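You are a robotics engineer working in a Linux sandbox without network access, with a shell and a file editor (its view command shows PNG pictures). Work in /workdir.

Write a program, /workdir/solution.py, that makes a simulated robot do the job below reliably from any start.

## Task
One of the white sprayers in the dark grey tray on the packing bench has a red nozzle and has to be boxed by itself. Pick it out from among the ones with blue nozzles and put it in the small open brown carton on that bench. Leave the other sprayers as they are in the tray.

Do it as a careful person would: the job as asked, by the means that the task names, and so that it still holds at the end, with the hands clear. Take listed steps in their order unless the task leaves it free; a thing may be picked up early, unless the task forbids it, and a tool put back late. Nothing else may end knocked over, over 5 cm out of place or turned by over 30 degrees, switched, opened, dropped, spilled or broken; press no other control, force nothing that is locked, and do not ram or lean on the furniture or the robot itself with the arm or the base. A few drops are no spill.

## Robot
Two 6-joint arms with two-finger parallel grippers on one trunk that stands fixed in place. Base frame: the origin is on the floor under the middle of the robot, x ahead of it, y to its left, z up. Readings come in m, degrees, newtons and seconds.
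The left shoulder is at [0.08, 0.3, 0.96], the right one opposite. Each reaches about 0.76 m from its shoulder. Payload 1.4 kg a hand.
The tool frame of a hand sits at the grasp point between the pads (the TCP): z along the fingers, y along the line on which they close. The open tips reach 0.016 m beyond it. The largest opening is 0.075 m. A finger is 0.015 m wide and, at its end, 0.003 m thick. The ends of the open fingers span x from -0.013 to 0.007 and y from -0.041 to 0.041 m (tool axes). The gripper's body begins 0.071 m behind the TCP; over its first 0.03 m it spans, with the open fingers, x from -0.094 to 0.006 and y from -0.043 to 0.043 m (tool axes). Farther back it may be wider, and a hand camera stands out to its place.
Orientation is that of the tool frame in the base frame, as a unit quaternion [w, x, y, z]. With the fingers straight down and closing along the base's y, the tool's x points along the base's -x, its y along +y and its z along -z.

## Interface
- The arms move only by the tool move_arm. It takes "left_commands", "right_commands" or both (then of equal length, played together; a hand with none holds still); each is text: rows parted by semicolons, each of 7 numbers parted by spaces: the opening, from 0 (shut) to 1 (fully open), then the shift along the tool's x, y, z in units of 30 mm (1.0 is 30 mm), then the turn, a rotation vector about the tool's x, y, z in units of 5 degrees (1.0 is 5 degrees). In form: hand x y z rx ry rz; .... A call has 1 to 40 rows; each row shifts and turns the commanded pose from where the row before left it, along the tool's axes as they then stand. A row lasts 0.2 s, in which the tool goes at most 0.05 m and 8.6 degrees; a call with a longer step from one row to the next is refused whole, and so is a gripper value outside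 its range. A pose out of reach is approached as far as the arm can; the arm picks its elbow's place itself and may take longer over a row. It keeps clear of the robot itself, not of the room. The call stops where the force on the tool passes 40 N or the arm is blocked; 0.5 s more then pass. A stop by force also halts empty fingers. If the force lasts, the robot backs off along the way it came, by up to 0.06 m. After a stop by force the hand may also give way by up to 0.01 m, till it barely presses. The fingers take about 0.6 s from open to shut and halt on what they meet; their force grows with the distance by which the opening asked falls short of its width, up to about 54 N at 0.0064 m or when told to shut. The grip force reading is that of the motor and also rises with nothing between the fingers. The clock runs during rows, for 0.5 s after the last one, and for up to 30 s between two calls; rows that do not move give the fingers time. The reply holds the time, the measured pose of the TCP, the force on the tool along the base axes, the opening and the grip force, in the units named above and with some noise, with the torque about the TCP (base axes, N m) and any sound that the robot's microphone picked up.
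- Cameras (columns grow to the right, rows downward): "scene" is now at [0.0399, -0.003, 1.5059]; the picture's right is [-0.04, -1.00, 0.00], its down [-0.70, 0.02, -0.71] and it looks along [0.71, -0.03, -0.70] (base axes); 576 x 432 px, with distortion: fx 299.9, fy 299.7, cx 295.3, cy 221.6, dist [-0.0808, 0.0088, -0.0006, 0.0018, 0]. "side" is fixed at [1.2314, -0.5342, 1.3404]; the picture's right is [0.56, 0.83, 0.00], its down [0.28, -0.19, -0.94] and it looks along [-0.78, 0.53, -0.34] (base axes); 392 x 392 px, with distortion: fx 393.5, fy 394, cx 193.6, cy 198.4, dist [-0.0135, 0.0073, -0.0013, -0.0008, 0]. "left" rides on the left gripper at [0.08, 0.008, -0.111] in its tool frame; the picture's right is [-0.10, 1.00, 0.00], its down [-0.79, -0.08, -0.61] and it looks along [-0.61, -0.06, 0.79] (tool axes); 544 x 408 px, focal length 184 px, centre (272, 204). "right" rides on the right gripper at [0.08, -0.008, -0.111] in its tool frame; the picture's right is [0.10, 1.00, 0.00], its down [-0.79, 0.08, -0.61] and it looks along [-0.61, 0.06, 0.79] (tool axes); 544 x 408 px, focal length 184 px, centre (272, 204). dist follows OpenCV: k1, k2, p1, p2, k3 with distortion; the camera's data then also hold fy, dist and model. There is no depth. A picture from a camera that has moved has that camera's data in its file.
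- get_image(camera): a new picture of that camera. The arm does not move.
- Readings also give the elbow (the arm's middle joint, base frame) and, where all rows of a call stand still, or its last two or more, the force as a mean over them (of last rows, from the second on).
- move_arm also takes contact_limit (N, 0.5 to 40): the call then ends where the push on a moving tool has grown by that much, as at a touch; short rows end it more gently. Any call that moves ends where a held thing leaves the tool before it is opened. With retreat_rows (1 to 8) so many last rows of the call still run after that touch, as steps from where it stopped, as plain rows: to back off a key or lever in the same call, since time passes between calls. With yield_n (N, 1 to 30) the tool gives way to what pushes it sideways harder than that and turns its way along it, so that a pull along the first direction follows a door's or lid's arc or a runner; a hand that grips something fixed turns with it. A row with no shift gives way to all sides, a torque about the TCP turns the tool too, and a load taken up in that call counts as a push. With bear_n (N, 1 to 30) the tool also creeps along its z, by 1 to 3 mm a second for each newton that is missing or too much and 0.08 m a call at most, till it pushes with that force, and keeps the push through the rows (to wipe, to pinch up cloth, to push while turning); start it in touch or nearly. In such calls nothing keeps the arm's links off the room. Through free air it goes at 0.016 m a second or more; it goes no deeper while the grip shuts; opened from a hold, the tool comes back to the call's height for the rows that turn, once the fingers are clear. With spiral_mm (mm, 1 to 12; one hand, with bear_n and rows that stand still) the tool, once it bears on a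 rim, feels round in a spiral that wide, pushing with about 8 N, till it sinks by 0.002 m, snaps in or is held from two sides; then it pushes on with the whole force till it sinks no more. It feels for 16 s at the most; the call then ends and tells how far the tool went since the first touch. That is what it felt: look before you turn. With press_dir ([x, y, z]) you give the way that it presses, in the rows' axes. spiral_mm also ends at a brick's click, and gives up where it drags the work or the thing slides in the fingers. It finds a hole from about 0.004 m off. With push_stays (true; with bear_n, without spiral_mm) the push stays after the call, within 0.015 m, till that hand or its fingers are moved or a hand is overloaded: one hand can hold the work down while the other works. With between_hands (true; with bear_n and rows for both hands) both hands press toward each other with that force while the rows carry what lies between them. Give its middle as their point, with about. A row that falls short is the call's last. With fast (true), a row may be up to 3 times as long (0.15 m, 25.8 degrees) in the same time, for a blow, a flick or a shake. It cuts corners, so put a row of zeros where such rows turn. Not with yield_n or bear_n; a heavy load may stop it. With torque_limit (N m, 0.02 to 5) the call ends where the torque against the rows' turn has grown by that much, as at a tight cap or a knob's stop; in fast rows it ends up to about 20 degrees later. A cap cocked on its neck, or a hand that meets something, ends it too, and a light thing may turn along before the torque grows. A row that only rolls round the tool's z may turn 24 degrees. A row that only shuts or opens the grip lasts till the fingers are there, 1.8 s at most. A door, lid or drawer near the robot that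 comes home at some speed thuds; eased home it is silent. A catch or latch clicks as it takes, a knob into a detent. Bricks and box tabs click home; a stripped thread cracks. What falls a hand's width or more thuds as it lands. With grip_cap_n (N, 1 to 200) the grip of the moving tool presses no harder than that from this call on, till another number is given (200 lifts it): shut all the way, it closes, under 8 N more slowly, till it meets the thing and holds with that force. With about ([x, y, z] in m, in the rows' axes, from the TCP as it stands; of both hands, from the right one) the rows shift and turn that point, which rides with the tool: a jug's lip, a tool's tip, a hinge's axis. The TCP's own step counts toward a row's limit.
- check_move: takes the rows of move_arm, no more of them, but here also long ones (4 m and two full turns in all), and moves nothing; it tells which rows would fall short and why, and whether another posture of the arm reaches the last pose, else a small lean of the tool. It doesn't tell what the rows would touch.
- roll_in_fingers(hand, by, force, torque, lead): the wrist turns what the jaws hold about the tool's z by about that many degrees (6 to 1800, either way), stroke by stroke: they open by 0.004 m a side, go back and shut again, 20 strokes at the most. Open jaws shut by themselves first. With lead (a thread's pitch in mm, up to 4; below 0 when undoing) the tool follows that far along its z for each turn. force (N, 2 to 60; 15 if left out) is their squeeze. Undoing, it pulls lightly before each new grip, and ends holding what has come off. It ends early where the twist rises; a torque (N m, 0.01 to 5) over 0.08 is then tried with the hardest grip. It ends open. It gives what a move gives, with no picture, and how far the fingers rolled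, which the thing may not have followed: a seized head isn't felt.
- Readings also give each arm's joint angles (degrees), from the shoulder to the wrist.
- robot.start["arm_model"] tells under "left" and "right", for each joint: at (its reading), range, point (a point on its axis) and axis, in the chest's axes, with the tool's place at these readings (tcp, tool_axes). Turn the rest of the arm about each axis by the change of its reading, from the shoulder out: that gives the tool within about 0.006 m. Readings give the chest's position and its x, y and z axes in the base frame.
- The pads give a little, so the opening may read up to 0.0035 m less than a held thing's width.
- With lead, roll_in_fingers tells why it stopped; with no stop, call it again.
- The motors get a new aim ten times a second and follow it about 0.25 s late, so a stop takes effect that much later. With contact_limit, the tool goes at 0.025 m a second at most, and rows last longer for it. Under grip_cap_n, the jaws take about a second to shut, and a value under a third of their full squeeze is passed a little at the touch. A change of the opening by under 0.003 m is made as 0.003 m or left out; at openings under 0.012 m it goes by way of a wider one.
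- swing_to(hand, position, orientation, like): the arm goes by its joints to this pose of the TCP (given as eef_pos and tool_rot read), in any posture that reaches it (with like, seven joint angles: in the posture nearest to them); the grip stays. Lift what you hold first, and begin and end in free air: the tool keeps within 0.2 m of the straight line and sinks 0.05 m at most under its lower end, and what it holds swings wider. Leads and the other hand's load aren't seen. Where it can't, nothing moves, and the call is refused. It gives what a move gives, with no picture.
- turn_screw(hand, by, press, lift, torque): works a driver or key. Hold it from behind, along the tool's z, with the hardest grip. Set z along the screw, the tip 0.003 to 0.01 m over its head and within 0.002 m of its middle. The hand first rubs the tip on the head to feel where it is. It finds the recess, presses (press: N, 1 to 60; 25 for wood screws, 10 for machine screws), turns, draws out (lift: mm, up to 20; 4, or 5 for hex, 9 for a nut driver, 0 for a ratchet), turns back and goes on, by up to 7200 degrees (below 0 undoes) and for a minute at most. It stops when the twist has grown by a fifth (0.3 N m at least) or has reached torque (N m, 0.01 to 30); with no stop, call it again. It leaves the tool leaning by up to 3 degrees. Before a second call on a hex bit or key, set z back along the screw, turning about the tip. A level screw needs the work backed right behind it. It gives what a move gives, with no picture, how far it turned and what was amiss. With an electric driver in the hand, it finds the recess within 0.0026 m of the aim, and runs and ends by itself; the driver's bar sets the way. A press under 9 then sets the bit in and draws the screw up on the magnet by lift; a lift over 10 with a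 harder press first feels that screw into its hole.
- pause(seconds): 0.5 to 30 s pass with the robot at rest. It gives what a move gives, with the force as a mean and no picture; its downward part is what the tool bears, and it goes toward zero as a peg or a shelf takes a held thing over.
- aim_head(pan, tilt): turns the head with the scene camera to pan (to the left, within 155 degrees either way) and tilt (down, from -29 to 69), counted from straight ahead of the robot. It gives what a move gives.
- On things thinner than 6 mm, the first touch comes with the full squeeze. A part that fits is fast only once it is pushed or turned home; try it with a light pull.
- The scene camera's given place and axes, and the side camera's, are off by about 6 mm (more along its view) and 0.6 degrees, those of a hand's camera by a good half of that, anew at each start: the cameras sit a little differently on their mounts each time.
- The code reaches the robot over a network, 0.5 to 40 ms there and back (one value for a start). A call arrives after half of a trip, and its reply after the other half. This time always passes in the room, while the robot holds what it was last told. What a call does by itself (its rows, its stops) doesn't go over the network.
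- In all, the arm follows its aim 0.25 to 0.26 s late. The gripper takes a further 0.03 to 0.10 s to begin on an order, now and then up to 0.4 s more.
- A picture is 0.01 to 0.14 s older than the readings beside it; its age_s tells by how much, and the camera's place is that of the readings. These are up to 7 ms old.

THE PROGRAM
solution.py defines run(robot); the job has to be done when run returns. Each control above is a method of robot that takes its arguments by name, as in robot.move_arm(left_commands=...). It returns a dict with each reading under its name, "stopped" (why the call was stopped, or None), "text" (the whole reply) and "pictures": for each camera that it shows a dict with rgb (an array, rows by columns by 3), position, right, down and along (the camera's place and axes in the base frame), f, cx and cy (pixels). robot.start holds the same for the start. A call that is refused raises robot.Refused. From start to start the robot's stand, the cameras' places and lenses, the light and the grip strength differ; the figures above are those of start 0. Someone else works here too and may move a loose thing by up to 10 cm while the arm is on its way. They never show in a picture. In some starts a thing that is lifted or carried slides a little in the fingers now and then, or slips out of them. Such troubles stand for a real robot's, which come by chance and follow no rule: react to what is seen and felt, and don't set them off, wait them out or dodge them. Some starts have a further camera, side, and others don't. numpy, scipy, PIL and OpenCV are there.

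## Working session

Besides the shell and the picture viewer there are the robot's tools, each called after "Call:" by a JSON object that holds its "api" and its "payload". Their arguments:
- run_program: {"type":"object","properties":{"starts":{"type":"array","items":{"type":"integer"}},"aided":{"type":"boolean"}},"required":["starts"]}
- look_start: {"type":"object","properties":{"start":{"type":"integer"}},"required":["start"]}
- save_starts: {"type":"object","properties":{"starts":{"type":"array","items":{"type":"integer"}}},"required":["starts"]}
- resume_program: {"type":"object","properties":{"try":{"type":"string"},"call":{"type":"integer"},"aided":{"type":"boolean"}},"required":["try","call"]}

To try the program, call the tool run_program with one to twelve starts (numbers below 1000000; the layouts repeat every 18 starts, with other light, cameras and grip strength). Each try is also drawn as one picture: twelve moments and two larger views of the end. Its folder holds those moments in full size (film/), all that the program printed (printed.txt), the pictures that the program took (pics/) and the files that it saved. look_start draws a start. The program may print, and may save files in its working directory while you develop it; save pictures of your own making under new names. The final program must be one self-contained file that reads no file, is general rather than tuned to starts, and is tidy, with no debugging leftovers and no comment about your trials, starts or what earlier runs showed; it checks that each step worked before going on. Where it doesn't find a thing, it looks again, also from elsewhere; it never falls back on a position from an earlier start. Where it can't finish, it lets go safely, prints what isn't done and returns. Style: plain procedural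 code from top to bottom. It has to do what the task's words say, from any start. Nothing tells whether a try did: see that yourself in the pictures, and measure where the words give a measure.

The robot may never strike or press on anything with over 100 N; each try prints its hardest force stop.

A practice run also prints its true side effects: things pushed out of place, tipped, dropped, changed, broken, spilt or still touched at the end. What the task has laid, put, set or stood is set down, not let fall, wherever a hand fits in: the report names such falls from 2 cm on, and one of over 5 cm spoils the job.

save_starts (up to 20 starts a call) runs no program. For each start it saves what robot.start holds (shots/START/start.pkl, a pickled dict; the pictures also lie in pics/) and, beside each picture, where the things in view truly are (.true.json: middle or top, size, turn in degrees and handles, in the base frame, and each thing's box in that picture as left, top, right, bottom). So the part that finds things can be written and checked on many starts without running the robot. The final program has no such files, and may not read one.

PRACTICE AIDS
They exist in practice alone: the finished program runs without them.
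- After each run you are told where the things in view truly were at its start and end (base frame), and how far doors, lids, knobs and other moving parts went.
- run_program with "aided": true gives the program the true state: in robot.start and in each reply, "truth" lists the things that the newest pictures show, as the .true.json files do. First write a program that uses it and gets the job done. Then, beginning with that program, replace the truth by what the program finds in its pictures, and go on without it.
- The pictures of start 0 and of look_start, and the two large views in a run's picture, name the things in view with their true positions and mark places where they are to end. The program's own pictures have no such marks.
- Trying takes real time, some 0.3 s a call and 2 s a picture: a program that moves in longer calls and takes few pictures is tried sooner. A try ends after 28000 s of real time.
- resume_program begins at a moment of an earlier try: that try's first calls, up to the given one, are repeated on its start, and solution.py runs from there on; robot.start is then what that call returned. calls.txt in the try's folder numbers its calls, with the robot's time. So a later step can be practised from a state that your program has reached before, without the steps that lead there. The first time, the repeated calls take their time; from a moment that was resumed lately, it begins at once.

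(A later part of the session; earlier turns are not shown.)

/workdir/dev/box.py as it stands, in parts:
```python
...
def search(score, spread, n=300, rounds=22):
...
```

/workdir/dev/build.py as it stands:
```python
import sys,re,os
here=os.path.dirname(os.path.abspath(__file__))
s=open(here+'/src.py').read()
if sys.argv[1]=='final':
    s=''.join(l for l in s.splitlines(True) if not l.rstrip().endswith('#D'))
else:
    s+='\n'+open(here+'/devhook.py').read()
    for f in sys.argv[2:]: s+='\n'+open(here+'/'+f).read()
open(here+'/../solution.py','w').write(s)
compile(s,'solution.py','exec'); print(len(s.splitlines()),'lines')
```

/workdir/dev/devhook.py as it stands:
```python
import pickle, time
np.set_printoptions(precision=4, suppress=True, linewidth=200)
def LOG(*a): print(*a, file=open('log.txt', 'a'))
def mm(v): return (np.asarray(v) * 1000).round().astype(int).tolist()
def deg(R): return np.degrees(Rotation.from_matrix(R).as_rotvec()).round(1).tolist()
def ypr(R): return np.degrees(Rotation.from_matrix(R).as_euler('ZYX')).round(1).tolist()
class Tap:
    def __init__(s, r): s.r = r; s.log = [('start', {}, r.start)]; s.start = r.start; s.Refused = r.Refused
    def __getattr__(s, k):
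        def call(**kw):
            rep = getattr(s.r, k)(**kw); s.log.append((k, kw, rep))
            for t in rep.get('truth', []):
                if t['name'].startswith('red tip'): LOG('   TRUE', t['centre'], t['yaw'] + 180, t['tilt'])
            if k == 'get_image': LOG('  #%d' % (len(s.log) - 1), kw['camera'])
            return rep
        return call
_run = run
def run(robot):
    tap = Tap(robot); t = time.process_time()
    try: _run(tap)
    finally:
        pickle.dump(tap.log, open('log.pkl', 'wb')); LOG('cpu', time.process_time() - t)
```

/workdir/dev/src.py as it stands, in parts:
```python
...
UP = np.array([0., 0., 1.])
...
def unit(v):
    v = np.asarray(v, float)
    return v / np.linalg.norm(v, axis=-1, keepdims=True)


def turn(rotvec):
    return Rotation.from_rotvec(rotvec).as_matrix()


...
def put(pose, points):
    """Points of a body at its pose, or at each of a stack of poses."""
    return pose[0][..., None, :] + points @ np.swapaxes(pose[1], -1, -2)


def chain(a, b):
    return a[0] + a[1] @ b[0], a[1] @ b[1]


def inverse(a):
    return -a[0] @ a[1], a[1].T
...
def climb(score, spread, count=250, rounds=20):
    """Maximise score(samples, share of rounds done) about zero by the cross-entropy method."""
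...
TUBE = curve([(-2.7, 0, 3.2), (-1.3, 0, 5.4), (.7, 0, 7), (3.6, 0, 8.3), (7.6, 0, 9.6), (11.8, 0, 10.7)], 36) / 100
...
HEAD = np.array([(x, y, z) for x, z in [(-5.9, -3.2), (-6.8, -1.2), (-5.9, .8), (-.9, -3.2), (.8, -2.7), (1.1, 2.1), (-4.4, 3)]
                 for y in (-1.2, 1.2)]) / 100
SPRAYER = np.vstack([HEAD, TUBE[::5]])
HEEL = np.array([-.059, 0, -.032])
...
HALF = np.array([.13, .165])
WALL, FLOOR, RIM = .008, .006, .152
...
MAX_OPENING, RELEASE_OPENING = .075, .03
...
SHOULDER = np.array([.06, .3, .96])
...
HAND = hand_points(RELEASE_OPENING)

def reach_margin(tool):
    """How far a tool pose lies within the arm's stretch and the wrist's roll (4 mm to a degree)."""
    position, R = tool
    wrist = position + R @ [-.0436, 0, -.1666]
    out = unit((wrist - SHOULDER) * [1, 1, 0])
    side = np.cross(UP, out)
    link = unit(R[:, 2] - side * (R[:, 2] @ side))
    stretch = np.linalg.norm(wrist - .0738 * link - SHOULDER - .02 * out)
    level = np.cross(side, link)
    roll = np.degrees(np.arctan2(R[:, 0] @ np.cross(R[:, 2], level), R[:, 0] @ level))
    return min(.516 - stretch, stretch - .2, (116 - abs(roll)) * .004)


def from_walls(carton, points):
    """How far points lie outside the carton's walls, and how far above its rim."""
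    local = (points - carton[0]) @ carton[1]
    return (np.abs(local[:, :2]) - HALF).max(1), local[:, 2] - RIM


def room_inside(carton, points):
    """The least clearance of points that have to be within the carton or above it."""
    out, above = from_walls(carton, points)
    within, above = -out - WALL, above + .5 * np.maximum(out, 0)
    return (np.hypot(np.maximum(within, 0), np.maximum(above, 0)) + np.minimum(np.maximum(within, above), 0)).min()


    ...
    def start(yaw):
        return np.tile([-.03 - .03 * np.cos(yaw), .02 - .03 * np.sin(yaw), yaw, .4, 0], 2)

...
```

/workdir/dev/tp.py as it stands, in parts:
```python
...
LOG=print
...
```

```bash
        if not play(job, [shifted(job['aim'], .8 * short)], .01):
            return False
    return True


def set_fingers(job, opening, rows=4):
    """Take the fingers to an opening in even steps, with the arm at rest."""
    steps = np.linspace(job['opening'], opening, rows + 1)[1:]
    job['opening'] = opening
    for aim, count in [(steps, 1)]:
        text = '; '.join(f'{value / MAX_OPENING:.3f} 0 0 0 0 0 0' for value in [*aim, opening, opening])
    job['reply'] = job['robot'].move_arm(left_commands=text, grip_cap_n=25)
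    LOG('fingers t', job['reply']['time_s'], 'w', job['reply']['left_gripper_width'], job['reply']['left_finger_force'], job['reply']['stopped'])  #D


def is_holding(job):
    return .001 < job['reply']['left_gripper_width'] < .007


def pointing(tilt, heading, roll):
    """The tool tilted up from straight down toward a heading, and rolled; in degrees."""
    return Rotation.from_euler('ZYZ', [heading, 180 - tilt, roll], degrees=True).as_matrix()


REST = np.array([.3, .4, 1.14]), pointing(50, 15, 0)


def withdraw(job, bench):
    """Lift the hand above all that stands on the bench, and bring it back beside the trunk."""
    tool = true_tool(job)
    back = shifted(tool, -.04 * tool[1][:, 2])
    rise = max(bench + RIM + .05 - put(back, HAND)[:, 2].min(), 0)
    return move(job, back, shifted(back, rise * UP), REST)


def gaze(target, distance, elevation, bench):
    """A tool pose above all on the bench whose camera sees a target clear of the fingers, or None."""
    way = unit((target - SHOULDER) * [1, 1, 0])
    heading, elevation = np.degrees(np.arctan2(way[1], way[0])), np.radians(elevation)
    eye = target + distance * (np.sin(elevation) * UP - np.cos(elevation) * way)
    turns = [pointing(tilt, heading + swing, roll)
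             for tilt in range(20, 91, 10) for swing in (0, -20, 20) for roll in (0, 30, 60, 90)]
    turns.sort(key=lambda R: -unit(target - eye) @ R @ unit([-.13, 0, 1]) + .05 * (1 + R[:, 0] @ UP))
    for R in turns:
        tool = eye - R @ CAMERA, R
        if reach_margin(tool) > .01 and put(tool, HAND)[:, 2].min() > bench + RIM + .04:
            return tool
    return None


# ---------------------------------------------------------------- planning

def pinch(roll, lean):
    """The tool's pose on the tube in the sprayer's frame, with the camera on the side of the head.

    The fingers come in rolled about the tube from straight above it, and lean toward the head; in degrees."""
    R = frame(np.cross([0, 1, 0], PINCH_AXIS), -PINCH_AXIS)
    R = turn(-np.radians(roll) * PINCH_AXIS) @ R @ turn([0, np.radians(lean), 0])
    return PINCH + .002 * R[:, 2], R


def approach(sprayer, grip):
    """Tool poses that close in on the tube, each with the whole sprayer in view, and the pose of the pinch."""
    tool = chain(sprayer, grip)
    stations = [(.09, .08, .11), (.06, .03, .04), (.04, 0, 0), (0, 0, 0)]
    return [shifted(tool, -back * tool[1][:, 2] - aside * sprayer[1][:, 0] + up * UP) for back, aside, up in stations]


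def barrier(margins, wanted):
    return np.exp(np.minimum((wanted - np.asarray(margins)) / .01, 20))


def plan_set_down(carton, grip):
    """The least margin and the sprayer's poses on a way from above the carton down to its floor.

    The sprayer ends on its heel, not rolled, and with its tube lifted as little as the hand needs."""
    def way(x):
        poses = []
        for t in np.linspace(1, 0, 6):
            east, north, yaw, pitch, roll = x[:5] * (1 - t) + x[5:] * t
            R = Rotation.from_euler('ZXY', [yaw, roll, -pitch]).as_matrix()
            poses.append(chain(carton, (np.array([east, north, FLOOR + (RIM + .03) * t - (HEAD @ R[2]).min()]), R)))
        return poses

    def margins(poses):
        found = [room_inside(carton, put(at_rest(poses[-1]), SPRAYER))]
        for pose in poses:
            tool = chain(pose, grip)
            found += [room_inside(carton, put(pose, SPRAYER)), room_inside(carton, put(tool, HAND)), reach_margin(tool) + .005]
        return found

    def cost(x):
        return np.r_[barrier(margins(way(x)), .02), 2 * x[3], 12 * x[4], (x[5:] - x[:5]) * [2, 2, .5, .5, .5]]

    def start(yaw):
        return np.tile([-.03 - .03 * np.cos(yaw), .02 - .03 * np.sin(yaw), yaw, .4, 0], 2)

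    yaw = min(np.radians(np.arange(-180, 180, 15)), key=lambda yaw: np.linalg.norm(cost(start(yaw))))
    x = least_squares(cost, start(yaw), x_scale=[.02, .02, .2, .2, .2] * 2, max_nfev=40).x
    LOG('  plan', mm(x[:2]), np.degrees(x[2:5]).round(), mm(x[5:7]), np.degrees(x[7:]).round(), mm(margins(way(x))[0]), mm(np.reshape(margins(way(x))[1:], (-1, 3)).min(0)))  #D
    return min(margins(way(x))), way(x)


def at_rest(sprayer):
    """Where a sprayer that stands on its heel comes to rest when its tube is let down."""
    R = frame(UP, sprayer[1][:, 0])
    return sprayer[0] + (sprayer[1] - R) @ HEEL, R


def plan_let_down(carton, sprayer, tool):
    """The tool pose to which the open hand slides off the tube's end, with the lower finger as low as it can be."""
    rest = at_rest(sprayer)
    beyond = put(rest, TUBE[-1:])[0] + .018 * rest[1][:, 0]
    lower_pad = np.array([0, -np.sign(tool[1][2, 1]) * RELEASE_OPENING / 2, 0])

    def end(x):
        R = turn(x[1:]) @ tool[1]
        return beyond + x[0] * UP - R @ lower_pad, R

    def cost(x):
        margins = room_inside(carton, put(end(x), HAND)), reach_margin(end(x)) + .005
        return np.r_[barrier(margins, .014), 60 * x[0], 3 * x[1:]]

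    x = least_squares(cost, [.03, 0, 0, 0], x_scale=[.02, .2, .2, .2]).x
    LOG('  let down', mm(x[0]), np.degrees(x[1:]).round(), mm([room_inside(carton, put(end(x), HAND)), reach_margin(end(x))]))  #D
    return end(x)


def choose_grip(carton, sprayer):
    """The first pinch with which the arm can both take the sprayer and set it down, or None."""
    for lean in (30, 15, 45, 0):
        for roll in (70, 90, 50, 110, -70, -90, -50, -110):
            grip = pinch(roll, lean)
            tools = approach(sprayer, grip)
            points = np.vstack([put(tool, HAND) for tool in tools])
            if (min(map(reach_margin, tools)) > .005 and room_outside(carton, points) > .015
                    and points[:, 2].min() > carton[0][2] and plan_set_down(carton, grip)[0] > .008):
                LOG('  grip', roll, lean)  #D
                return grip
    return None


# ---------------------------------------------------------------- the steps

def find_carton(job):
    """The carton's pose and the head's view that showed it; the head turns on until it is seen."""
    for pan, tilt in [(0, 45), (-25, 45), (25, 45), (0, 60)]:
        job['robot'].aim_head(pan=pan, tilt=tilt)
        view = head_view(job)
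        carton = spot_carton(job, view)
        if carton:
            return carton, view
    return None, None


def find_sprayer(job, carton, view):
    """The red sprayer's pose as the hand's camera sees it and the shift of that from the head's view, or None."""
    bench = carton[0][2]
    score, rough = spot_sprayer(view, bench)
    places = [carton[0], *(np.array([x, y, bench]) for x, y in [(.6, .3), (.5, .1), (.7, .15), (.5, .5), (.45, -.1)])]
    for place in ([rough[0]] if score > 1.2 else []) + places:
        steep = from_walls(carton, place[None])[0][0] < 0
        tool = gaze(place + .04 * UP, .31, 55 if steep else 42, bench)
        if tool is None or not move(job, tool):
            continue
        score, sprayer = spot_sprayer(hand_view(job), bench)
        if score > 1.4:
            return sprayer
    return None


def take(job, carton, sprayer):
    """Close in on the tube, looking at each station, and pinch it. Returns the sprayer's pose, or None."""
    grip = choose_grip(carton, sprayer)
    if grip is None:
        return None
    set_fingers(job, .045, 1)
    views = []
    for station, within in [(0, .04), (1, .02), (2, .015), (3, .012), (3, .012), (3, .012)]:
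        tool = approach(sprayer, grip)[station]
        if not move(job, tool, step=.03 if station < 3 else .012) or station == 3 and not settle(job, tool):
            return None
        view = focus_near(hand_view(job), sprayer[0], within)
        if view is None:
            return None
        views = views[-3:] + [view]
        score, sprayer = fit_resting(views, sprayer)
        miss = (chain(sprayer, grip)[0] - true_tool(job)[0]) @ tool[1]
        LOG('  station', station, '%.2f' % score, mm(sprayer[0]), ypr(sprayer[1]), 'miss', mm(miss))  #D
        if score < 1.4:
            return None
        if station == 3 and np.abs(miss).max() < .005:
            break
    set_fingers(job, 0, 1)
    return sprayer if is_holding(job) else None


def look_at_grip(job, grip):
    """The tool's pose in the frame of the held sprayer as the hand's camera now sees it, or None."""
    view = hand_view(job)
    tool = true_tool(job)
    guess = chain(tool, inverse(grip))
    view = focus_near(view, guess[0], .06)
    if view is None or not is_holding(job):
        return None
    lever = guess[1] @ PINCH
    slack = (guess[0] + lever - tool[0]) @ tool[1] * [0, 1, 0]

    def penalty(x):
        slide = (x[:, :3] + turn(x[:, 3:]) @ lever - lever) @ tool[1] + slack
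        return ((slide / [.04, .01, .015]) ** 2).sum(1) + ((x[:, 3:] @ tool[1] / [1.5, .8, .8]) ** 2).sum(1)

    score, sprayer = fit_sprayer([view], guess, [.008] * 3 + [.08] * 3, penalty, count=300, rounds=24)
    LOG('  in hand %.2f' % score, mm(sprayer[0]), ypr(sprayer[1]), 'pinch', mm((put(sprayer, PINCH[None])[0] - tool[0]) @ tool[1]), 'turned', deg(guess[1].T @ sprayer[1]))  #D
    return chain(inverse(sprayer), tool) if score > 1.2 else None


def carry(job, carton, sprayer):
    """Lift the pinched sprayer, carry it over and stand it in the carton. False if a step fails."""
    tool = true_tool(job)
    grip = chain(inverse(sprayer), tool)
    if not move(job, shifted(tool, .06 * UP), step=.015):
        return False
    grip = look_at_grip(job, grip)
    if grip is None:
        return False
    margin, way = plan_set_down(carton, grip)
    high = shifted(tool, (carton[0][2] + RIM + .035 - put(sprayer, HEAD)[:, 2].min()) * UP - [.03, 0, 0])
    if not move(job, high, chain(way[0], grip)):
        return False
    grip = look_at_grip(job, grip)
    if grip is None:
        return False
    margin, way = plan_set_down(carton, grip)
    tools = [chain(pose, grip) for pose in way]
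    if not (move(job, *tools[:-1], step=.02) and move(job, tools[-1], step=.01) and settle(job, tools[-1])):
        return False
    hand_view(job); head_view(job)  #D
    set_fingers(job, RELEASE_OPENING)
    hand_view(job)  #D
    ok = move(job, plan_let_down(carton, way[-1], tools[-1]), step=.008)
    hand_view(job)  #D
    return ok


def run(robot):
    job = dict(robot=robot, reply=robot.start, aim=read_tool(robot.start), opening=MAX_OPENING, sag=np.eye(3), room=np.eye(3))
    move(job, shifted(job['aim'], [-.02, 0, .16]), REST)
    for _ in range(4):
        carton, view = find_carton(job)
        rough = spot_sprayer(view, carton[0][2])[1]
        sprayer = find_sprayer(job, carton, view)
        if sprayer is None or is_inside(carton, sprayer):
            break
        sprayer = take(job, carton, sprayer)
        if sprayer is not None:
            offset = sprayer[0] - at_height(view, pixels(view, rough[0]), carton[0][2] + .036)
            LOG('  offset', mm(offset))  #D
            carry(job, shifted(carton, offset), sprayer)
        set_fingers(job, RELEASE_OPENING)
        withdraw(job, carton[0][2])
    withdraw(job, carton[0][2])
E
python3 build.py dev; cat > tp.py <<'E'
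exec(open('../solution.py').read())
LOG=print
exec(open('geo0.py').read().split('def seat')[0].replace('TUBE=','TUBE0=').replace('HEAD=','HEAD0=').replace('SP=','#').replace('def handpts','def hp0').replace('HP=','#'))
print(grasp(-1,np.radians(70),np.radians(30))); print(pinch(70,30)); print(pointing(45,0,0),pointing(45,0,60), reach_margin(REST))
for c in [(.61,-.11),(.66,-.11),(.66,-.16)]:
    carton=(np.r_[c,.88],np.eye(3))
    for gr in [(70,30),(60,30),(50,30),(70,15),(60,45),(50,45),(90,30),(-70,30),(-70,45)]:
        t=time.time(); print(c,gr,end=''); g=pinch(*gr); m,way=plan_set_down(carton,g); print('      %.1fs'%(time.time()-t),end=''); plan_let_down(carton,way[-1],chain(way[-1],g))
E
python3 tp.py
```

```text
743 lines
(array([ 0.0668, -0.0024,  0.1309]), array([[-0.8804,  0.2492, -0.4036],
       [ 0.4698,  0.342 , -0.8138],
       [-0.0647, -0.9061, -0.4182]]))
(array([ 0.0912, -0.0016,  0.0993]), array([[-0.8809,  0.2407, -0.4074],
       [ 0.4698,  0.342 , -0.8138],
       [-0.0565, -0.9083, -0.4144]]))
[[-0.7071  0.      0.7071]
 [ 0.      1.      0.    ]
 [-0.7071  0.     -0.7071]] [[-0.3536  0.6124  0.7071]
 [ 0.866   0.5     0.    ]
 [-0.3536  0.6124 -0.7071]] 0.13756670006997485
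(0.61, -0.11) (70, 30)  plan [-5, -13] [92. 12.  0.] [43, 54] [ 87.  -5. -14.] 44 [71, 31, 46]
      0.3s  let down 18 [ 9. -1. -0.] [16, 52]
(0.61, -0.11) (60, 30)  plan [6, -41] [106.   7.  -1.] [-46, 63] [80. -9. -3.] 52 [49, 25, 28]
      0.3s  let down 4 [ 6.  3. -0.] [23, 35]
(0.61, -0.11) (50, 30)  plan [-51, -13] [89.  9.  0.] [-61, 6] [111.   4. -22.] 46 [51, 26, 31]
      0.4s  let down 19 [ 9. -2. -0.] [15, 29]
(0.61, -0.11) (70, 15)  plan [-59, 46] [86. 22.  0.] [-55, 65] [87. 19. -5.] 1 [46, 27, 12]
      0.3s  let down 20 [ 0. -4.  2.] [15, 137]
(0.61, -0.11) (60, 45)  plan [104, 24] [ 80.  46. -61.] [265, -6] [147. -22. -35.] -50 [-58, -39, -44]
      0.3s  let down 30 [-0.  0.  1.] [5, 112]
(0.61, -0.11) (50, 45)  plan [-33, 4] [110.  13.  -0.] [-70, 72] [105.   3. -10.] 33 [50, 30, 35]
      0.3s  let down 24 [ -6.  -9. -11.] [11, 84]
(0.61, -0.11) (90, 30)  plan [-45, -22] [90. 23.  1.] [-47, 28] [ 90.  23. -11.] 44 [63, 26, 44]
      0.3s  let down 16 [ 7. 10.  1.] [16, 79]
(0.61, -0.11) (-70, 30)  plan [-61, 99] [-167.   29.    1.] [-45, 57] [-151.   14.    7.] -8 [34, 30, 5]
      0.3s  let down 5 [-1. -0. -0.] [23, 152]
(0.61, -0.11) (-70, 45)  plan [-60, 102] [-170.   29.    1.] [-43, 56] [-142.    3.   11.] -8 [33, 30, 7]
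      0.3s  let down 5 [-0. -0. -0.] [22, 132]
(0.66, -0.11) (70, 30)  plan [-54, 94] [90. 28. -4.] [-78, 66] [106.  18. -12.] -7 [42, 29, 11]
      0.3s  let down 3 [-0. -1.  0.] [24, 102]
(0.66, -0.11) (60, 30)  plan [-62, 3] [83. 13. -1.] [-33, 78] [ 84.  -9. -13.] 28 [41, 22, 27]
      0.3s  let down 26 [  2. -11.  -4.] [14, 59]
(0.66, -0.11) (50, 30)  plan [-94, 77] [83. 17.  1.] [8, 62] [121.   6. -29.] -3 [8, 7, 11]
      0.3s  let down 13 [-0. -2.  1.] [18, 41]
(0.66, -0.11) (70, 15)  plan [-44, 0] [76. 16.  0.] [-51, 29] [ 85.  10. -15.] 32 [51, 26, 34]
      0.3s  let down 23 [ 1. -0. -0.] [14, 39]
(0.66, -0.11) (60, 45)  plan [-45, -1] [99. 12. -1.] [-67, 48] [102.   1. -13.] 33 [51, 21, 25]
      0.3s  let down 23 [-2. -8. -7.] [13, 63]
(0.66, -0.11) (50, 45)  plan [-52, 2] [60. 10. -7.] [-106, 141] [242.  -9.  72.] 34 [18, 13, -225]
      0.1s  let down 20 [ -7. -19.  22.] [15, 14]
(0.66, -0.11) (90, 30)  plan [-58, -18] [81. 23.  1.] [-66, -3] [115.  22. -21.] 42 [43, 28, 40]
      0.3s  let down 16 [ 4.  9. 11.] [14, 39]
(0.66, -0.11) (-70, 30)  plan [-14, 114] [-184.   18.    0.] [-63, 56] [-164.   10.    7.] 1 [30, 15, 17]
      0.3s  let down 21 [-5. -1. -3.] [15, 63]
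(0.66, -0.11) (-70, 45)  plan [-87, 113] [-158.   32.    1.] [-119, 129] [-170.   28.   14.] -13 [0, 23, 1]
      0.3s  let down 1 [-0. -0. -0.] [29, 97]
(0.66, -0.16) (70, 30)  plan [-70, 47] [85. 21. -1.] [-58, 70] [113.  15. -19.] 1 [35, 26, 16]
      0.3s  let down 22 [-1. -5.  2.] [15, 78]
(0.66, -0.16) (60, 30)  plan [-75, 98] [90. 23. -4.] [-52, 58] [120.  22. -39.] -7 [33, 14, 11]
      0.3s  let down 4 [ 0. -1.  0.] [24, 82]
(0.66, -0.16) (50, 30)  plan [-309, 775] [175.  -0.  -0.] [-309, 775] [175.  -0.  -0.] 150 [150, 269, 85]
      0.3s  let down 0 [-0.  0. -0.] [295, 99]
(0.66, -0.16) (70, 15)  plan [-55, 116] [85. 34. -1.] [-43, 69] [ 65.  19. -15.] -13 [18, 28, 3]
      0.3s  let down 3 [-4. 10. -5.] [25, 66]
(0.66, -0.16) (60, 45)  plan [22, -43] [115.   1.  -2.] [-113, 229] [136.  12.   1.] 49 [9, 2, 5]
      0.3s  let down 12 [11. -6.  2.] [17, 18]
(0.66, -0.16) (50, 45)  plan [-121, 140] [104.  30. -10.] [9, 101] [104. -11.   1.] -21 [-15, 28, -10]
      0.3s  let down 0 [ 0. -0.  0.] [41, 123]
(0.66, -0.16) (90, 30)  plan [-60, -17] [79. 21. -0.] [-76, -41] [ 83.  19. -24.] 40 [33, 22, 27]
      0.3s  let down 19 [4. 8. 9.] [15, 28]
(0.66, -0.16) (-70, 30)  plan [-37, 101] [-171.   24.    2.] [-51, 37] [-144.   -9.   11.] -3 [36, 30, 12]
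      0.3s  let down 12 [-2. -1. -1.] [18, 101]
(0.66, -0.16) (-70, 45)  plan [-64, 99] [-163.   26.    3.] [-56, 63] [-205.   18.   36.] -8 [31, 23, 11]
      0.3s  let down 6 [-0. -0. -0.] [22, 74]
```

```bash
cd /workdir/dev; cat > ed.py <<'E'
import re
def load(): return open('/workdir/dev/src.py').read()
def save(s): open('/workdir/dev/src.py','w').write(s)
def swap(name,new):
    s=load(); m=re.search(r'^def '+name+r'\(.*?(?=^\S)',s+'\n#END',re.S|re.M); assert m,name
    save((s[:m.start()]+(new.strip('\n')+'\n\n\n' if new else '')+s[m.end():]).rstrip('\n')+'\n')
def rep(a,b):
    s=load(); assert s.count(a)==1,(s.count(a),a); save(s.replace(a,b))
E
cat > p1.py <<'E'
from ed import *
swap('chain','''
def chain(a, b):
    """The pose b, given in the frame a (or in each of a stack), in the frame that a is given in."""
    return a[0] + a[1] @ b[0], a[1] @ b[1]
''')
swap('reach_margin','''
def reach_margin(tool):
    """How far tool poses lie within the arm's stretch and the wrist's roll (4 mm to a degree)."""
    x, _, z = np.moveaxis(tool[1], -1, 0)
    wrist = tool[0] - .0436 * x - .1666 * z
    out = unit((wrist - SHOULDER) * [1, 1, 0])
    side = np.cross(UP, out)
    link = unit(z - side * (z * side).sum(-1, keepdims=True))
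    stretch = np.linalg.norm(wrist - .0738 * link - SHOULDER - .02 * out, axis=-1)
    level = np.cross(side, link)
    roll = np.degrees(np.arctan2((x * np.cross(z, level)).sum(-1), (x * level).sum(-1)))
    return np.min([.516 - stretch, stretch - .2, (116 - np.abs(roll)) * .004], axis=0)
''')
swap('from_walls','''
def from_walls(carton, points):
    """How far points lie outside the carton's walls, and how far above its rim."""
    x, y, z = np.moveaxis((points - carton[0]) @ carton[1], -1, 0)
    return np.maximum(np.abs(x) - HALF[0], np.abs(y) - HALF[1]), z - RIM
''')
rep("+ np.minimum(np.maximum(within, above), 0)).min()","+ np.minimum(np.maximum(within, above), 0)).min(-1)")
swap('is_inside','''
def is_inside(carton, point):
    out, above = from_walls(carton, point)
    return out < -WALL and above < 0
''')
rep("is_inside(carton, sprayer):\n            break","is_inside(carton, sprayer[0]):\n            break")
rep("steep = from_walls(carton, place[None])[0][0] < 0","steep = is_inside(carton, place)")
swap('barrier','''
def worry(margins, wanted):
    """A cost that grows steeply as margins fall below what is wanted; summed over the first axis."""
    return (np.logaddexp(0, (wanted - np.asarray(margins)) / .004) ** 2).sum(0)
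''')
swap('plan_set_down','''
def plan_set_down(carton, grip):
    """The least margin and the sprayer's poses on a way from above the carton down to its floor.

    The sprayer ends on its heel, not rolled, and with its tube lifted as little as the hand needs.
    A way is given by x, y, yaw and pitch at the floor and by how those, and the roll, differ above the rim."""
    def way(x):
        poses = []
        for t in np.linspace(1, 0, 6):
            east, north, yaw, pitch = (x[..., :4] + x[..., 4:8] * t).T
            R = Rotation.from_euler('ZXY', np.stack([yaw, x[..., 8] * t, -pitch], -1)).as_matrix()
            height = FLOOR + (RIM + .03) * t - (R[..., 2, :] @ HEAD.T).min(-1)
            poses.append((carton[0] + np.stack([east, north, height], -1) @ carton[1].T, carton[1] @ R))
        return poses

    def margins(x):
        poses = way(x)
        found = [-WALL - from_walls(carton, put(at_rest(poses[-1]), SPRAYER))[0].max(-1)]
        for pose in poses:
            tool = chain(pose, grip)
            found += [room_inside(carton, put(pose, SPRAYER)), room_inside(carton, put(tool, HAND)), reach_margin(tool)]
        return found

    def cost(x):
        return worry(margins(x), .018) + (4 * (x[:, 3] - .05)) ** 2 + ((x[:, 4:] * [4, 4, 1, 1, 1]) ** 2).sum(1)

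    seeds = np.array([(east, north, yaw, pitch, 0, 0, 0, 0, 0) for east in (-.06, -.02) for north in (-.04, .01, .06)
                      for yaw in np.radians(np.arange(-180, 180, 15)) for pitch in (.3, .6)])
    seed = seeds[np.argmin(cost(seeds))]
    x = seed + climb(lambda x, _: -cost(seed + x), [.03, .03, .2, .15, .02, .02, .1, .1, .1], rounds=25)[1]
    LOG('  plan', mm(x[:2]), np.degrees(x[2:4]).round(), mm(x[4:6]), np.degrees(x[6:]).round(), mm(margins(x)[0]), mm(np.reshape(margins(x)[1:], (-1, 3)).min(0)))  #D
    return min(margins(x)), way(x)
''')
swap('at_rest','''
def at_rest(sprayer):
    """Where a sprayer that stands on its heel comes to rest when its tube is let down."""
    R = turn(np.arctan2(sprayer[1][..., 1:2, 0], sprayer[1][..., 0:1, 0]) * UP)
    return sprayer[0] + (sprayer[1] - R) @ HEEL, R
''')
swap('plan_let_down','''
def plan_let_down(carton, sprayer, tool):
    """The tool pose to which the open hand slides off the tube's end, with the lower finger as low as it can be."""
    rest = at_rest(sprayer)
    beyond = rest[0] + rest[1] @ (TUBE[-1] + [.018, 0, 0])
    lower_pad = np.array([0, -np.sign(tool[1][2, 1]) * RELEASE_OPENING / 2, 0])

    def end(x):
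        R = turn(x[..., 1:]) @ tool[1]
        return beyond + x[..., :1] * UP - R @ lower_pad, R

    def score(x, _):
        margins = room_inside(carton, put(end(x), HAND)), reach_margin(end(x))
        return -worry(margins, .012) - ((x * [60, 3, 3, 3]) ** 2).sum(1)

    x = climb(score, [.03, .15, .15, .15])[1]
    LOG('  let down', mm(x[0]), np.degrees(x[1:]).round(), mm([room_inside(carton, put(end(x), HAND)), reach_margin(end(x))]))  #D
    return end(x)
''')
E
python3 p1.py; python3 build.py dev; python3 tp.py | tail -54 | paste - - | sed 's/  */ /g'
```

```text
747 lines
(0.61, -0.11) (70, 30) plan [-53, -62] [68. 7.] [-12, 18] [ 6. -6. -10.] 31 [29, 26, 30]	 0.3s let down 2 [ 4. -0. 0.] [18, 23]
(0.61, -0.11) (60, 30) plan [-17, -25] [95. 9.] [-24, 16] [ 1. -9. -9.] 59 [65, 24, 30]	 0.3s let down 8 [7. 2. 0.] [15, 36]
(0.61, -0.11) (50, 30) plan [-40, -12] [94. 8.] [-25, 16] [ 2. -10. -10.] 47 [53, 24, 30]	 0.3s let down 16 [8. 1. 1.] [13, 26]
(0.61, -0.11) (70, 15) plan [-55, -1] [63. 11.] [3, 12] [ 4. -4. -9.] 29 [27, 21, 30]	 0.3s let down 12 [7. 4. 3.] [13, 34]
(0.61, -0.11) (60, 45) plan [-19, -6] [112. 11.] [-18, 13] [ 0. -10. -5.] 47 [72, 23, 30]	 0.3s let down 16 [8. 1. 1.] [12, 68]
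(0.61, -0.11) (50, 45) plan [-36, -4] [107. 11.] [-21, 15] [ 1. -11. -7.] 42 [58, 24, 30]	 0.3s let down 20 [10. 2. 0.] [13, 42]
(0.61, -0.11) (90, 30) plan [-65, 1] [73. 20.] [3, 5] [ 4. -4. -6.] 30 [28, 20, 32]	 0.3s let down 22 [3. 7. 3.] [11, 75]
(0.61, -0.11) (-70, 30) plan [31, 37] [-192. 12.] [-28, 9] [ 3. -11. 6.] 30 [26, 24, 29]	 0.3s let down 23 [-9. 5. 1.] [12, 85]
(0.61, -0.11) (-70, 45) plan [29, 91] [-161. 13.] [-19, 7] [-3. -8. 7.] 31 [29, 23, 30]	 0.3s let down 21 [ 1. 4. -0.] [12, 62]
(0.66, -0.11) (70, 30) plan [-21, -5] [93. 11.] [-28, 15] [ 2. -9. -9.] 37 [69, 23, 28]	 0.3s let down 19 [ 5. -1. -3.] [12, 43]
(0.66, -0.11) (60, 30) plan [-58, 6] [87. 11.] [-25, 16] [ 3. -9. -11.] 26 [36, 21, 24]	 0.3s let down 25 [ 1. -10. -3.] [12, 65]
(0.66, -0.11) (50, 30) plan [-67, 12] [93. 9.] [-19, 19] [ 2. -12. -12.] 21 [32, 15, 19]	 0.3s let down 29 [ 3. -9. -0.] [11, 53]
(0.66, -0.11) (70, 15) plan [-54, -1] [63. 11.] [-4, 17] [ 6. -5. -14.] 30 [28, 21, 28]	 0.3s let down 14 [2. 1. 7.] [13, 17]
(0.66, -0.11) (60, 45) plan [-21, 6] [116. 11.] [-26, 16] [ 0. -12. -7.] 38 [65, 21, 24]	 0.3s let down 19 [ 6. 1. -3.] [11, 46]
(0.66, -0.11) (50, 45) plan [-44, 11] [112. 11.] [-29, 21] [ -0. -13. -8.] 30 [43, 17, 20]	 0.3s let down 21 [ -6. 0. -13.] [8, 52]
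(0.66, -0.11) (90, 30) plan [-54, -7] [83. 20.] [-21, 12] [ 2. -6. -7.] 32 [38, 21, 30]	 0.3s let down 21 [7. 9. 0.] [12, 43]
(0.66, -0.11) (-70, 30) plan [31, 82] [-171. 12.] [-31, 13] [ 0. -10. 8.] 29 [26, 23, 28]	 0.3s let down 22 [-3. 2. 3.] [12, 72]
(0.66, -0.11) (-70, 45) plan [32, 100] [-165. 13.] [-28, -2] [ -3. -11. 8.] 30 [26, 23, 27]	 0.3s let down 21 [ 1. 4. -1.] [12, 45]
(0.66, -0.16) (70, 30) plan [-71, 7] [83. 15.] [-6, 23] [ 4. -10. -12.] 23 [30, 18, 21]	 0.3s let down 24 [-3. -4. -3.] [11, 55]
(0.66, -0.16) (60, 30) plan [-64, 14] [86. 9.] [-20, 24] [ 4. -11. -12.] 19 [32, 14, 17]	 0.3s let down 27 [ 1. -9. -0.] [12, 54]
(0.66, -0.16) (50, 30) plan [-73, 18] [93. 6.] [-5, 36] [ 1. -13. -14.] 17 [32, 8, 15]	 0.3s let down 30 [-0. -8. -1.] [11, 49]
(0.66, -0.16) (70, 15) plan [-60, 14] [69. 13.] [-4, 23] [ 5. -6. -14.] 25 [29, 20, 23]	 0.3s let down 23 [-2. 1. 2.] [11, 26]
(0.66, -0.16) (60, 45) plan [-50, 18] [109. 12.] [-29, 22] [ 1. -13. -7.] 20 [38, 15, 19]	 0.3s let down 29 [ 1. -9. -0.] [11, 80]
(0.66, -0.16) (50, 45) plan [-56, 24] [106. 9.] [-25, 28] [ 2. -14. -10.] 14 [36, 10, 16]	 0.3s let down 31 [ 1. -8. -0.] [11, 63]
(0.66, -0.16) (90, 30) plan [-68, -9] [93. 23.] [-17, 19] [ 1. -9. -9.] 31 [34, 20, 30]	 0.3s let down 21 [4. 8. 1.] [12, 61]
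(0.66, -0.16) (-70, 30) plan [25, 99] [-164. 11.] [-33, -1] [ -3. -10. 11.] 27 [29, 19, 21]	 0.3s let down 22 [-1. 1. 2.] [12, 50]
(0.66, -0.16) (-70, 45) plan [26, 111] [-173. 13.] [-34, -5] [ -3. -13. 8.] 22 [27, 18, 21]	 0.3s let down 25 [-8. -2. 4.] [12, 80]
```

Call:
{"api": "run_program", "payload": {"starts": [5,7,9], "aided": true}}

```text
start 5: the program ran to its end; ended at 24 s after 11 calls; force stops 0; side effects: none; picture: runs/006_start5/film.png
truly, at the start (base frame, m): red tipped sprayer middle [0.571, 0.208, 0.954], turned -88.0 degrees; small carton near flap middle [0.504, -0.16, 0.974], turned to 158.0 degrees (shut -90.0, open 158.0); sprayer trigger middle [0.574, 0.292, 0.921], turned to -0.0 degrees (shut 0.0, open 20.0); trigger sprayer middle [0.575, 0.321, 0.954], turned -92.0 degrees; trigger sprayer middle [0.575, 0.434, 0.954], turned -92.0 degrees; sprayer trigger middle [0.574, 0.405, 0.921], turned to -0.0 degrees (shut 0.0, open 20.0); sprayer trigger middle [0.572, 0.179, 0.921], turned to -0.0 degrees (shut 0.0, open 20.0); grey lane tray middle [0.64, 0.28, 0.894], turned -90.0 degrees; sprayer trigger middle [0.64, 0.292, 0.921], turned to -0.0 degrees (shut 0.0, open 20.0); trigger sprayer middle [0.639, 0.321, 0.954], turned -89.0 degrees; trigger sprayer middle [0.639, 0.434, 0.954], turned -89.0 degrees; sprayer trigger middle [0.64, 0.405, 0.921], turned to -0.0 degrees (shut 0.0, open 20.0); sprayer trigger middle [0.64, 0.179, 0.921], turned to -0.0 degrees (shut 0.0, open 20.0); small carton right flap middle [0.66, -0.351, 0.969], turned to 158.0 degrees (shut -90.0, open 158.0); trigger sprayer middle [0.639, 0.208, 0.954], turned -89.0 degrees; small open carton middle [0.66, -0.16, 0.955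], turned -90.0 degrees
truly, at the end (base frame, m): red tipped sprayer middle [0.571, 0.208, 0.954], turned -88.0 degrees; small carton near flap middle [0.504, -0.16, 0.974], turned to 158.0 degrees (shut -90.0, open 158.0); small carton right flap middle [0.66, -0.351, 0.969], turned to 158.0 degrees (shut -90.0, open 158.0); small open carton middle [0.66, -0.16, 0.955], turned -90.0 degrees; sprayer trigger middle [0.574, 0.405, 0.921], turned to -0.0 degrees (shut 0.0, open 20.0); trigger sprayer middle [0.575, 0.434, 0.954], turned -92.0 degrees
truly, parts that move: small carton near flap turns from -90 (shut) to 158 (open) degrees: 158 at the start, 158 to 158 on the way, 158 at the end; sprayer trigger turns from 0 (shut) to 20 (open) degrees: -0 at the start, -0 to -0 on the way, -0 at the end; sprayer trigger turns from 0 (shut) to 20 (open) degrees: -0 at the start, -0 to -0 on the way, -0 at the end; sprayer trigger turns from 0 (shut) to 20 (open) degrees: -0 at the start, -0 to -0 on the way, -0 at the end; sprayer trigger turns from 0 (shut) to 20 (open) degrees: -0 at the start, -0 to -0 on the way, -0 at the end; sprayer trigger turns from 0 (shut) to 20 (open) degrees: -0 at the start, -0 to -0 on the way, -0 at the end; sprayer trigger turns from 0 (shut) to 20 (open) degrees: -0 at the start, -0 to -0 on the way, -0 at the end; small carton right flap turns from -90 (shut) to 158 (open) degrees: 158 at the start, 158 to 158 on the way, 158 at the end

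start 7: the program ran to its end; ended at 30 s after 11 calls; force stops 0; side effects: none; picture: runs/006_start7/film.png
truly, at the start (base frame, m): red tipped sprayer middle [0.521, 0.258, 0.954], turned -88.0 degrees; trigger sprayer middle [0.525, 0.371, 0.954], turned -92.0 degrees; sprayer trigger middle [0.524, 0.342, 0.921], turned to -0.0 degrees (shut 0.0, open 20.0); sprayer trigger middle [0.522, 0.229, 0.921], turned to -0.0 degrees (shut 0.0, open 20.0); trigger sprayer middle [0.525, 0.484, 0.954], turned -92.0 degrees; small carton near flap middle [0.454, -0.11, 0.974], turned to 158.0 degrees (shut -90.0, open 158.0); sprayer trigger middle [0.524, 0.455, 0.921], turned to -0.0 degrees (shut 0.0, open 20.0); grey lane tray middle [0.59, 0.33, 0.894], turned -90.0 degrees; trigger sprayer middle [0.589, 0.371, 0.954], turned -89.0 degrees; sprayer trigger middle [0.59, 0.342, 0.921], turned to -0.0 degrees (shut 0.0, open 20.0); sprayer trigger middle [0.59, 0.229, 0.921], turned to -0.0 degrees (shut 0.0, open 20.0); trigger sprayer middle [0.589, 0.258, 0.954], turned -89.0 degrees; trigger sprayer middle [0.589, 0.484, 0.954], turned -89.0 degrees; small carton right flap middle [0.61, -0.301, 0.969], turned to 158.0 degrees (shut -90.0, open 158.0); sprayer trigger middle [0.59, 0.455, 0.921], turned to -0.0 degrees (shut 0.0, open 20.0); trigger sprayer middle [0.658, 0.371, 0.954], turned -91.0 degrees
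truly, at the end (base frame, m): red tipped sprayer middle [0.521, 0.258, 0.954], turned -88.0 degrees; small carton near flap middle [0.46, -0.11, 0.972], turned to 162.9 degrees (shut -90.0, open 158.0); small carton right flap middle [0.611, -0.301, 0.969], turned to 158.0 degrees (shut -90.0, open 158.0); small open carton middle [0.611, -0.11, 0.955], turned -90.0 degrees; bench scale tare button middle [0.684, -0.49, 0.899], slid to -0.0 (shut 0.0, open 0.002)
truly, parts that move: sprayer trigger turns from 0 (shut) to 20 (open) degrees: -0 at the start, -0 to -0 on the way, -0 at the end; sprayer trigger turns from 0 (shut) to 20 (open) degrees: -0 at the start, -0 to -0 on the way, -0 at the end; small carton near flap turns from -90 (shut) to 158 (open) degrees: 158 at the start, 158 to 162.9 on the way, 162.9 at the end; sprayer trigger turns from 0 (shut) to 20 (open) degrees: -0 at the start, -0 to -0 on the way, -0 at the end; sprayer trigger turns from 0 (shut) to 20 (open) degrees: -0 at the start, -0 to -0 on the way, -0 at the end; sprayer trigger turns from 0 (shut) to 20 (open) degrees: -0 at the start, -0 to -0 on the way, -0 at the end; small carton right flap turns from -90 (shut) to 158 (open) degrees: 158 at the start, 158 to 158 on the way, 158 at the end; sprayer trigger turns from 0 (shut) to 20 (open) degrees: -0 at the start, -0 to -0 on the way, -0 at the end

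start 9: the program ran to its end; ended at 29 s after 11 calls; force stops 0; side effects: none; picture: runs/006_start9/film.png
truly, at the start (base frame, m): red tipped sprayer middle [0.571, 0.258, 0.954], turned -88.0 degrees; small open carton top [0.66, -0.11, 0.886], turned -90.0 degrees; trigger sprayer middle [0.575, 0.371, 0.954], turned -92.0 degrees; sprayer trigger middle [0.574, 0.342, 0.921], turned to -0.0 degrees (shut 0.0, open 20.0); sprayer trigger middle [0.572, 0.229, 0.921], turned to -0.0 degrees (shut 0.0, open 20.0); small carton near flap middle [0.504, -0.11, 0.974], turned to 158.0 degrees (shut -90.0, open 158.0); trigger sprayer middle [0.575, 0.484, 0.954], turned -92.0 degrees; sprayer trigger middle [0.574, 0.455, 0.921], turned to -0.0 degrees (shut 0.0, open 20.0); trigger sprayer middle [0.639, 0.371, 0.954], turned -89.0 degrees; grey lane tray middle [0.64, 0.33, 0.894], turned -90.0 degrees; sprayer trigger middle [0.64, 0.342, 0.921], turned to -0.0 degrees (shut 0.0, open 20.0); sprayer trigger middle [0.64, 0.229, 0.921], turned to -0.0 degrees (shut 0.0, open 20.0); trigger sprayer middle [0.639, 0.258, 0.954], turned -89.0 degrees; trigger sprayer middle [0.639, 0.484, 0.954], turned -89.0 degrees; small carton right flap middle [0.66, -0.301, 0.969], turned to 158.0 degrees (shut -90.0, open 158.0); sprayer trigger middle [0.64, 0.455, 0.921], turned to -0.0 degrees (shut 0.0, open 20.0)
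truly, at the end (base frame, m): red tipped sprayer middle [0.571, 0.258, 0.954], turned -88.0 degrees; small open carton top [0.66, -0.11, 0.886], turned -90.0 degrees; small carton near flap middle [0.505, -0.11, 0.974], turned to 158.2 degrees (shut -90.0, open 158.0); small carton right flap middle [0.66, -0.301, 0.969], turned to 158.0 degrees (shut -90.0, open 158.0); small open carton middle [0.66, -0.11, 0.955], turned -90.0 degrees
truly, parts that move: sprayer trigger turns from 0 (shut) to 20 (open) degrees: -0 at the start, -0 to -0 on the way, -0 at the end; sprayer trigger turns from 0 (shut) to 20 (open) degrees: -0 at the start, -0 to -0 on the way, -0 at the end; small carton near flap turns from -90 (shut) to 158 (open) degrees: 158 at the start, 158 to 158.2 on the way, 158.2 at the end; sprayer trigger turns from 0 (shut) to 20 (open) degrees: -0 at the start, -0 to -0 on the way, -0 at the end; sprayer trigger turns from 0 (shut) to 20 (open) degrees: -0 at the start, -0 to -0 on the way, -0 at the end; sprayer trigger turns from 0 (shut) to 20 (open) degrees: -0 at the start, -0 to -0 on the way, -0 at the end; small carton right flap turns from -90 (shut) to 158 (open) degrees: 158 at the start, 158 to 158 on the way, 158 at the end; sprayer trigger turns from 0 (shut) to 20 (open) degrees: -0 at the start, -0 to -0 on the way, -0 at the end
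```

```bash
cd /workdir; cut -c1-250 runs/006_start7/log.txt; cut -c1-250 runs/006_start5/log.txt | head -14
```

```text
   TRUE [0.521, 0.258, 0.954] 92.0 0
move t 1.7 [300, 400, 1140] off [-13, -99, -109] [-7.0, 50.2, -13.9] F [-0.9, 0.3, -3.5] w 0.0749 0.0 
   TRUE [0.521, 0.258, 0.954] 92.0 0
   TRUE [0.521, 0.258, 0.954] 92.0 0
  #3 scene
  square [-0.1  0.   0.1] 0.53 566
  carton 0.50 [621, -115, 876] 1.1
  search [('1.44', [524, 238, 910], [97.6, 0.1, -0.2]), ('1.42', [543, 250, 889], [113.0, -0.1, 90.1]), ('1.40', [526, 240, 910], [141.8, -0.2, -0.4])]
  search [('1.44', [524, 238, 910], [97.6, 0.1, -0.2]), ('1.42', [543, 250, 889], [113.0, -0.1, 90.1]), ('1.40', [526, 240, 910], [141.8, -0.2, -0.4])]
   TRUE [0.521, 0.258, 0.954] 92.0 0
move t 6.7 [426, 243, 1123] off [-100, -124, -159] [-6.4, 49.2, -13.6] F [-5.0, 3.7, -3.0] w 0.0749 0.0 
   TRUE [0.521, 0.258, 0.954] 92.0 0
move t 11.0 [495, -121, 1092] off [-199, -102, -122] [-8.2, 51.6, -5.5] F [0.5, 1.5, 0.9] w 0.0749 0.1 
   TRUE [0.521, 0.258, 0.954] 92.0 0
move t 15.6 [502, 292, 1090] off [-190, -117, -196] [-8.1, 51.3, -7.4] F [2.0, -1.1, 1.4] w 0.0749 0.1 
   TRUE [0.521, 0.258, 0.954] 92.0 0
move t 17.5 [408, 133, 1090] off [-161, -93, -103] [-7.2, 52.2, -6.1] F [-1.5, 2.0, -3.1] w 0.0749 0.0 
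   TRUE [0.521, 0.258, 0.954] 92.0 0
move t 19.4 [589, 128, 1102] off [-263, -110, -204] [-7.8, 60.4, -2.5] F [-16.4, 9.1, 8.6] w 0.0746 0.0 
   TRUE [0.521, 0.258, 0.954] 92.0 0
move t 22.5 [414, 452, 1090] off [-152, -103, -161] [-8.2, 52.7, -6.6] F [-1.8, -1.2, -1.8] w 0.0749 0.1 
   TRUE [0.521, 0.258, 0.954] 92.0 0
move t 26.4 [376, -36, 1090] off [-156, -90, -46] [-7.7, 51.6, -6.3] F [-6.7, 7.1, -4.9] w 0.0749 0.2 
   TRUE [0.521, 0.258, 0.954] 92.0 0
move t 29.5 [300, 400, 1140] off [-147, -520, 14] [-62.0, 88.8, -57.5] F [3.1, -5.8, 1.8] w 0.0749 0.1 
cpu 2.047266482
   TRUE [0.571, 0.208, 0.954] 92.0 0
move t 1.8 [300, 400, 1140] off [-13, -98, -109] [-6.2, 50.5, -13.9] F [-1.2, 0.5, -2.6] w 0.0751 0.0 
   TRUE [0.571, 0.208, 0.954] 92.0 0
   TRUE [0.571, 0.208, 0.954] 92.0 0
  #3 scene
  square [-0.2 -0.4  0.2] 0.58 575
  carton 0.61 [659, -174, 880] -1.6
  search [('1.97', [570, 169, 913], [90.1, 0.4, -0.7]), ('1.97', [570, 169, 913], [89.9, 0.4, -0.8]), ('1.78', [591, 176, 895], [112.3, -0.5, 89.4])]
  search [('1.97', [570, 169, 913], [90.1, 0.4, -0.7]), ('1.97', [570, 169, 913], [89.9, 0.4, -0.8]), ('1.78', [591, 176, 895], [112.3, -0.5, 89.4])]
   TRUE [0.571, 0.208, 0.954] 92.0 0
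move t 7.6 [473, 185, 1127] off [-128, -130, -185] [-5.9, 49.7, -13.8] F [-8.0, 4.1, -3.5] w 0.0751 0.0 
   TRUE [0.571, 0.208, 0.954] 92.0 0
move t 11.6 [500, -184, 1112] off [-197, -42, -138] [-6.0, 64.6, 11.7] F [-6.8, 10.6, -3.5] w 0.0751 0.1 
   TRUE [0.571, 0.208, 0.954] 92.0 0
```

```bash
cd /workdir; python3 - <<'E'
import pickle
L=pickle.load(open('runs/006_start7/log.pkl','rb'))
print(L[1][1]); print(L[1][2]['text'][:900])
print(L[4][1]['left_commands'][:300]); print(L[4][2]['text'][:600])
E
```

```text
{'left_commands': '1.0000 0.1076 -0.0051 -0.8893 0.0000 0.0000 0.0000; 1.0000 0.1076 -0.0051 -0.8893 0.0000 0.0000 0.0000; 1.0000 0.1076 -0.0051 -0.8893 0.0000 0.0000 0.0000; 1.0000 0.1076 -0.0051 -0.8893 0.0000 0.0000 0.0000; 1.0000 0.1076 -0.0051 -0.8893 0.0000 0.0000 0.0000; 1.0000 0.1076 -0.0051 -0.8893 0.0000 0.0000 0.0000; 1.0000 -0.0514 0.3678 -0.3561 -0.1520 -1.1006 -0.3058; 1.0000 -0.0949 0.3705 -0.3442 -0.1520 -1.1006 -0.3058; 1.0000 -0.1372 0.3718 -0.3281 -0.1520 -1.1006 -0.3058; 1.0000 -0.1777 0.3718 -0.3080 -0.1520 -1.1006 -0.3058; 1.0000 -0.2160 0.3705 -0.2842 -0.1520 -1.1006 -0.3058; 1.0000 -0.2519 0.3679 -0.2568 -0.1520 -1.1006 -0.3058; 1.0000 -0.2849 0.3639 -0.2261 -0.1520 -1.1006 -0.3058; 1.0000 -0.3146 0.3587 -0.1925 -0.1520 -1.1006 -0.3058; 1.0000 -0.3409 0.3522 -0.1563 -0.1520 -1.1006 -0.3058'}
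time_s: 1.7
left_eef_pos: [0.2869, 0.3012, 1.031]
left_tool_rot: [-0.005, -0.002, 1.0, -0.003]
left_wrist_force: [-0.9, 0.3, -3.5]
left_moment: [0.01, -0.04, -0.02]
left_gripper_width: 0.0749
left_finger_force: 0.0
left_joint angles: [-0.5, 1.2, 0.0, 91.8, 87.5, 89.6, -0.3]
left_elbow: [0.0847, 0.3, 1.2241]
left hand out of reach, approached as far as the arm can: row 6 (row 6: joint 4 at its end (1 is at the shoulder); short by 0.009 m and 0.0 degrees)
right_eef_pos: [0.3073, -0.3004, 0.8846]
right_tool_rot: [0.004, 0.0, 1.0, 0.003]
right_wrist_force: [-0.7, 0.0, -0.7]
right_moment: [0.01, 0.0, 0.03]
right_gripper_width: 0.0749
right_finger_force: 0.1
right_joint angles: [-0.3, 7.9, 0.0, 118.3, 53.4, 89.6, -0.3]
right_elbow: [0.1159, -0.2998, 1.2209]
left joints allow a turn about the tool's z of: [80.0, -80.0]
chest position: [-0.0, 0.0001, 0.96]
chest axes: [[1.0, 0.0, 0.0], [0.0, 1.0
1.0000 -0.1872 -0.8760 0.3456 0.4568 0.2820 0.4568; 1.0000 -0.2306 -0.8533 0.3749 0.4568 0.2820 0.4568; 1.0000 -0.2737 -0.8278 0.4023 0.4568 0.2820 0.4568; 1.0000 -0.3163 -0.7995 0.4274 0.4568 0.2820 0.4568; 1.0000 -0.3584 -0.7685 0.4504 0.4568 0.2820 0.4568; 1.0000 -0.3997 -0.7350 0.4710 0.4568 0.2
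time_s: 6.7
left_eef_pos: [0.3258, 0.1192, 0.9641]
left_tool_rot: [-0.081, 0.136, 0.978, -0.136]
left_wrist_force: [-5.0, 3.7, -3.0]
left_moment: [-0.01, -0.03, -0.04]
left_gripper_width: 0.0749
left_finger_force: 0.0
left_joint angles: [24.2, 23.9, 0.0, 82.4, 78.4, 72.3, 7.6]
left_elbow: [0.1763, 0.248, 1.2011]
right_eef_pos: [0.3073, -0.3004, 0.8846]
right_tool_rot: [0.004, 0.0, 1.0, 0.003]
right_wrist_force: [0.5, -0.4, -0.3]
right_moment: [0.02, 0.01, -0.03]
right_gripper_width: 0.0749
right_finger_force: 0.0
right_joint angles: [-0.3, 7.9, 0.0, 118.3, 53.4, 89.6, -0.3]
right_elbow: [0.115
```

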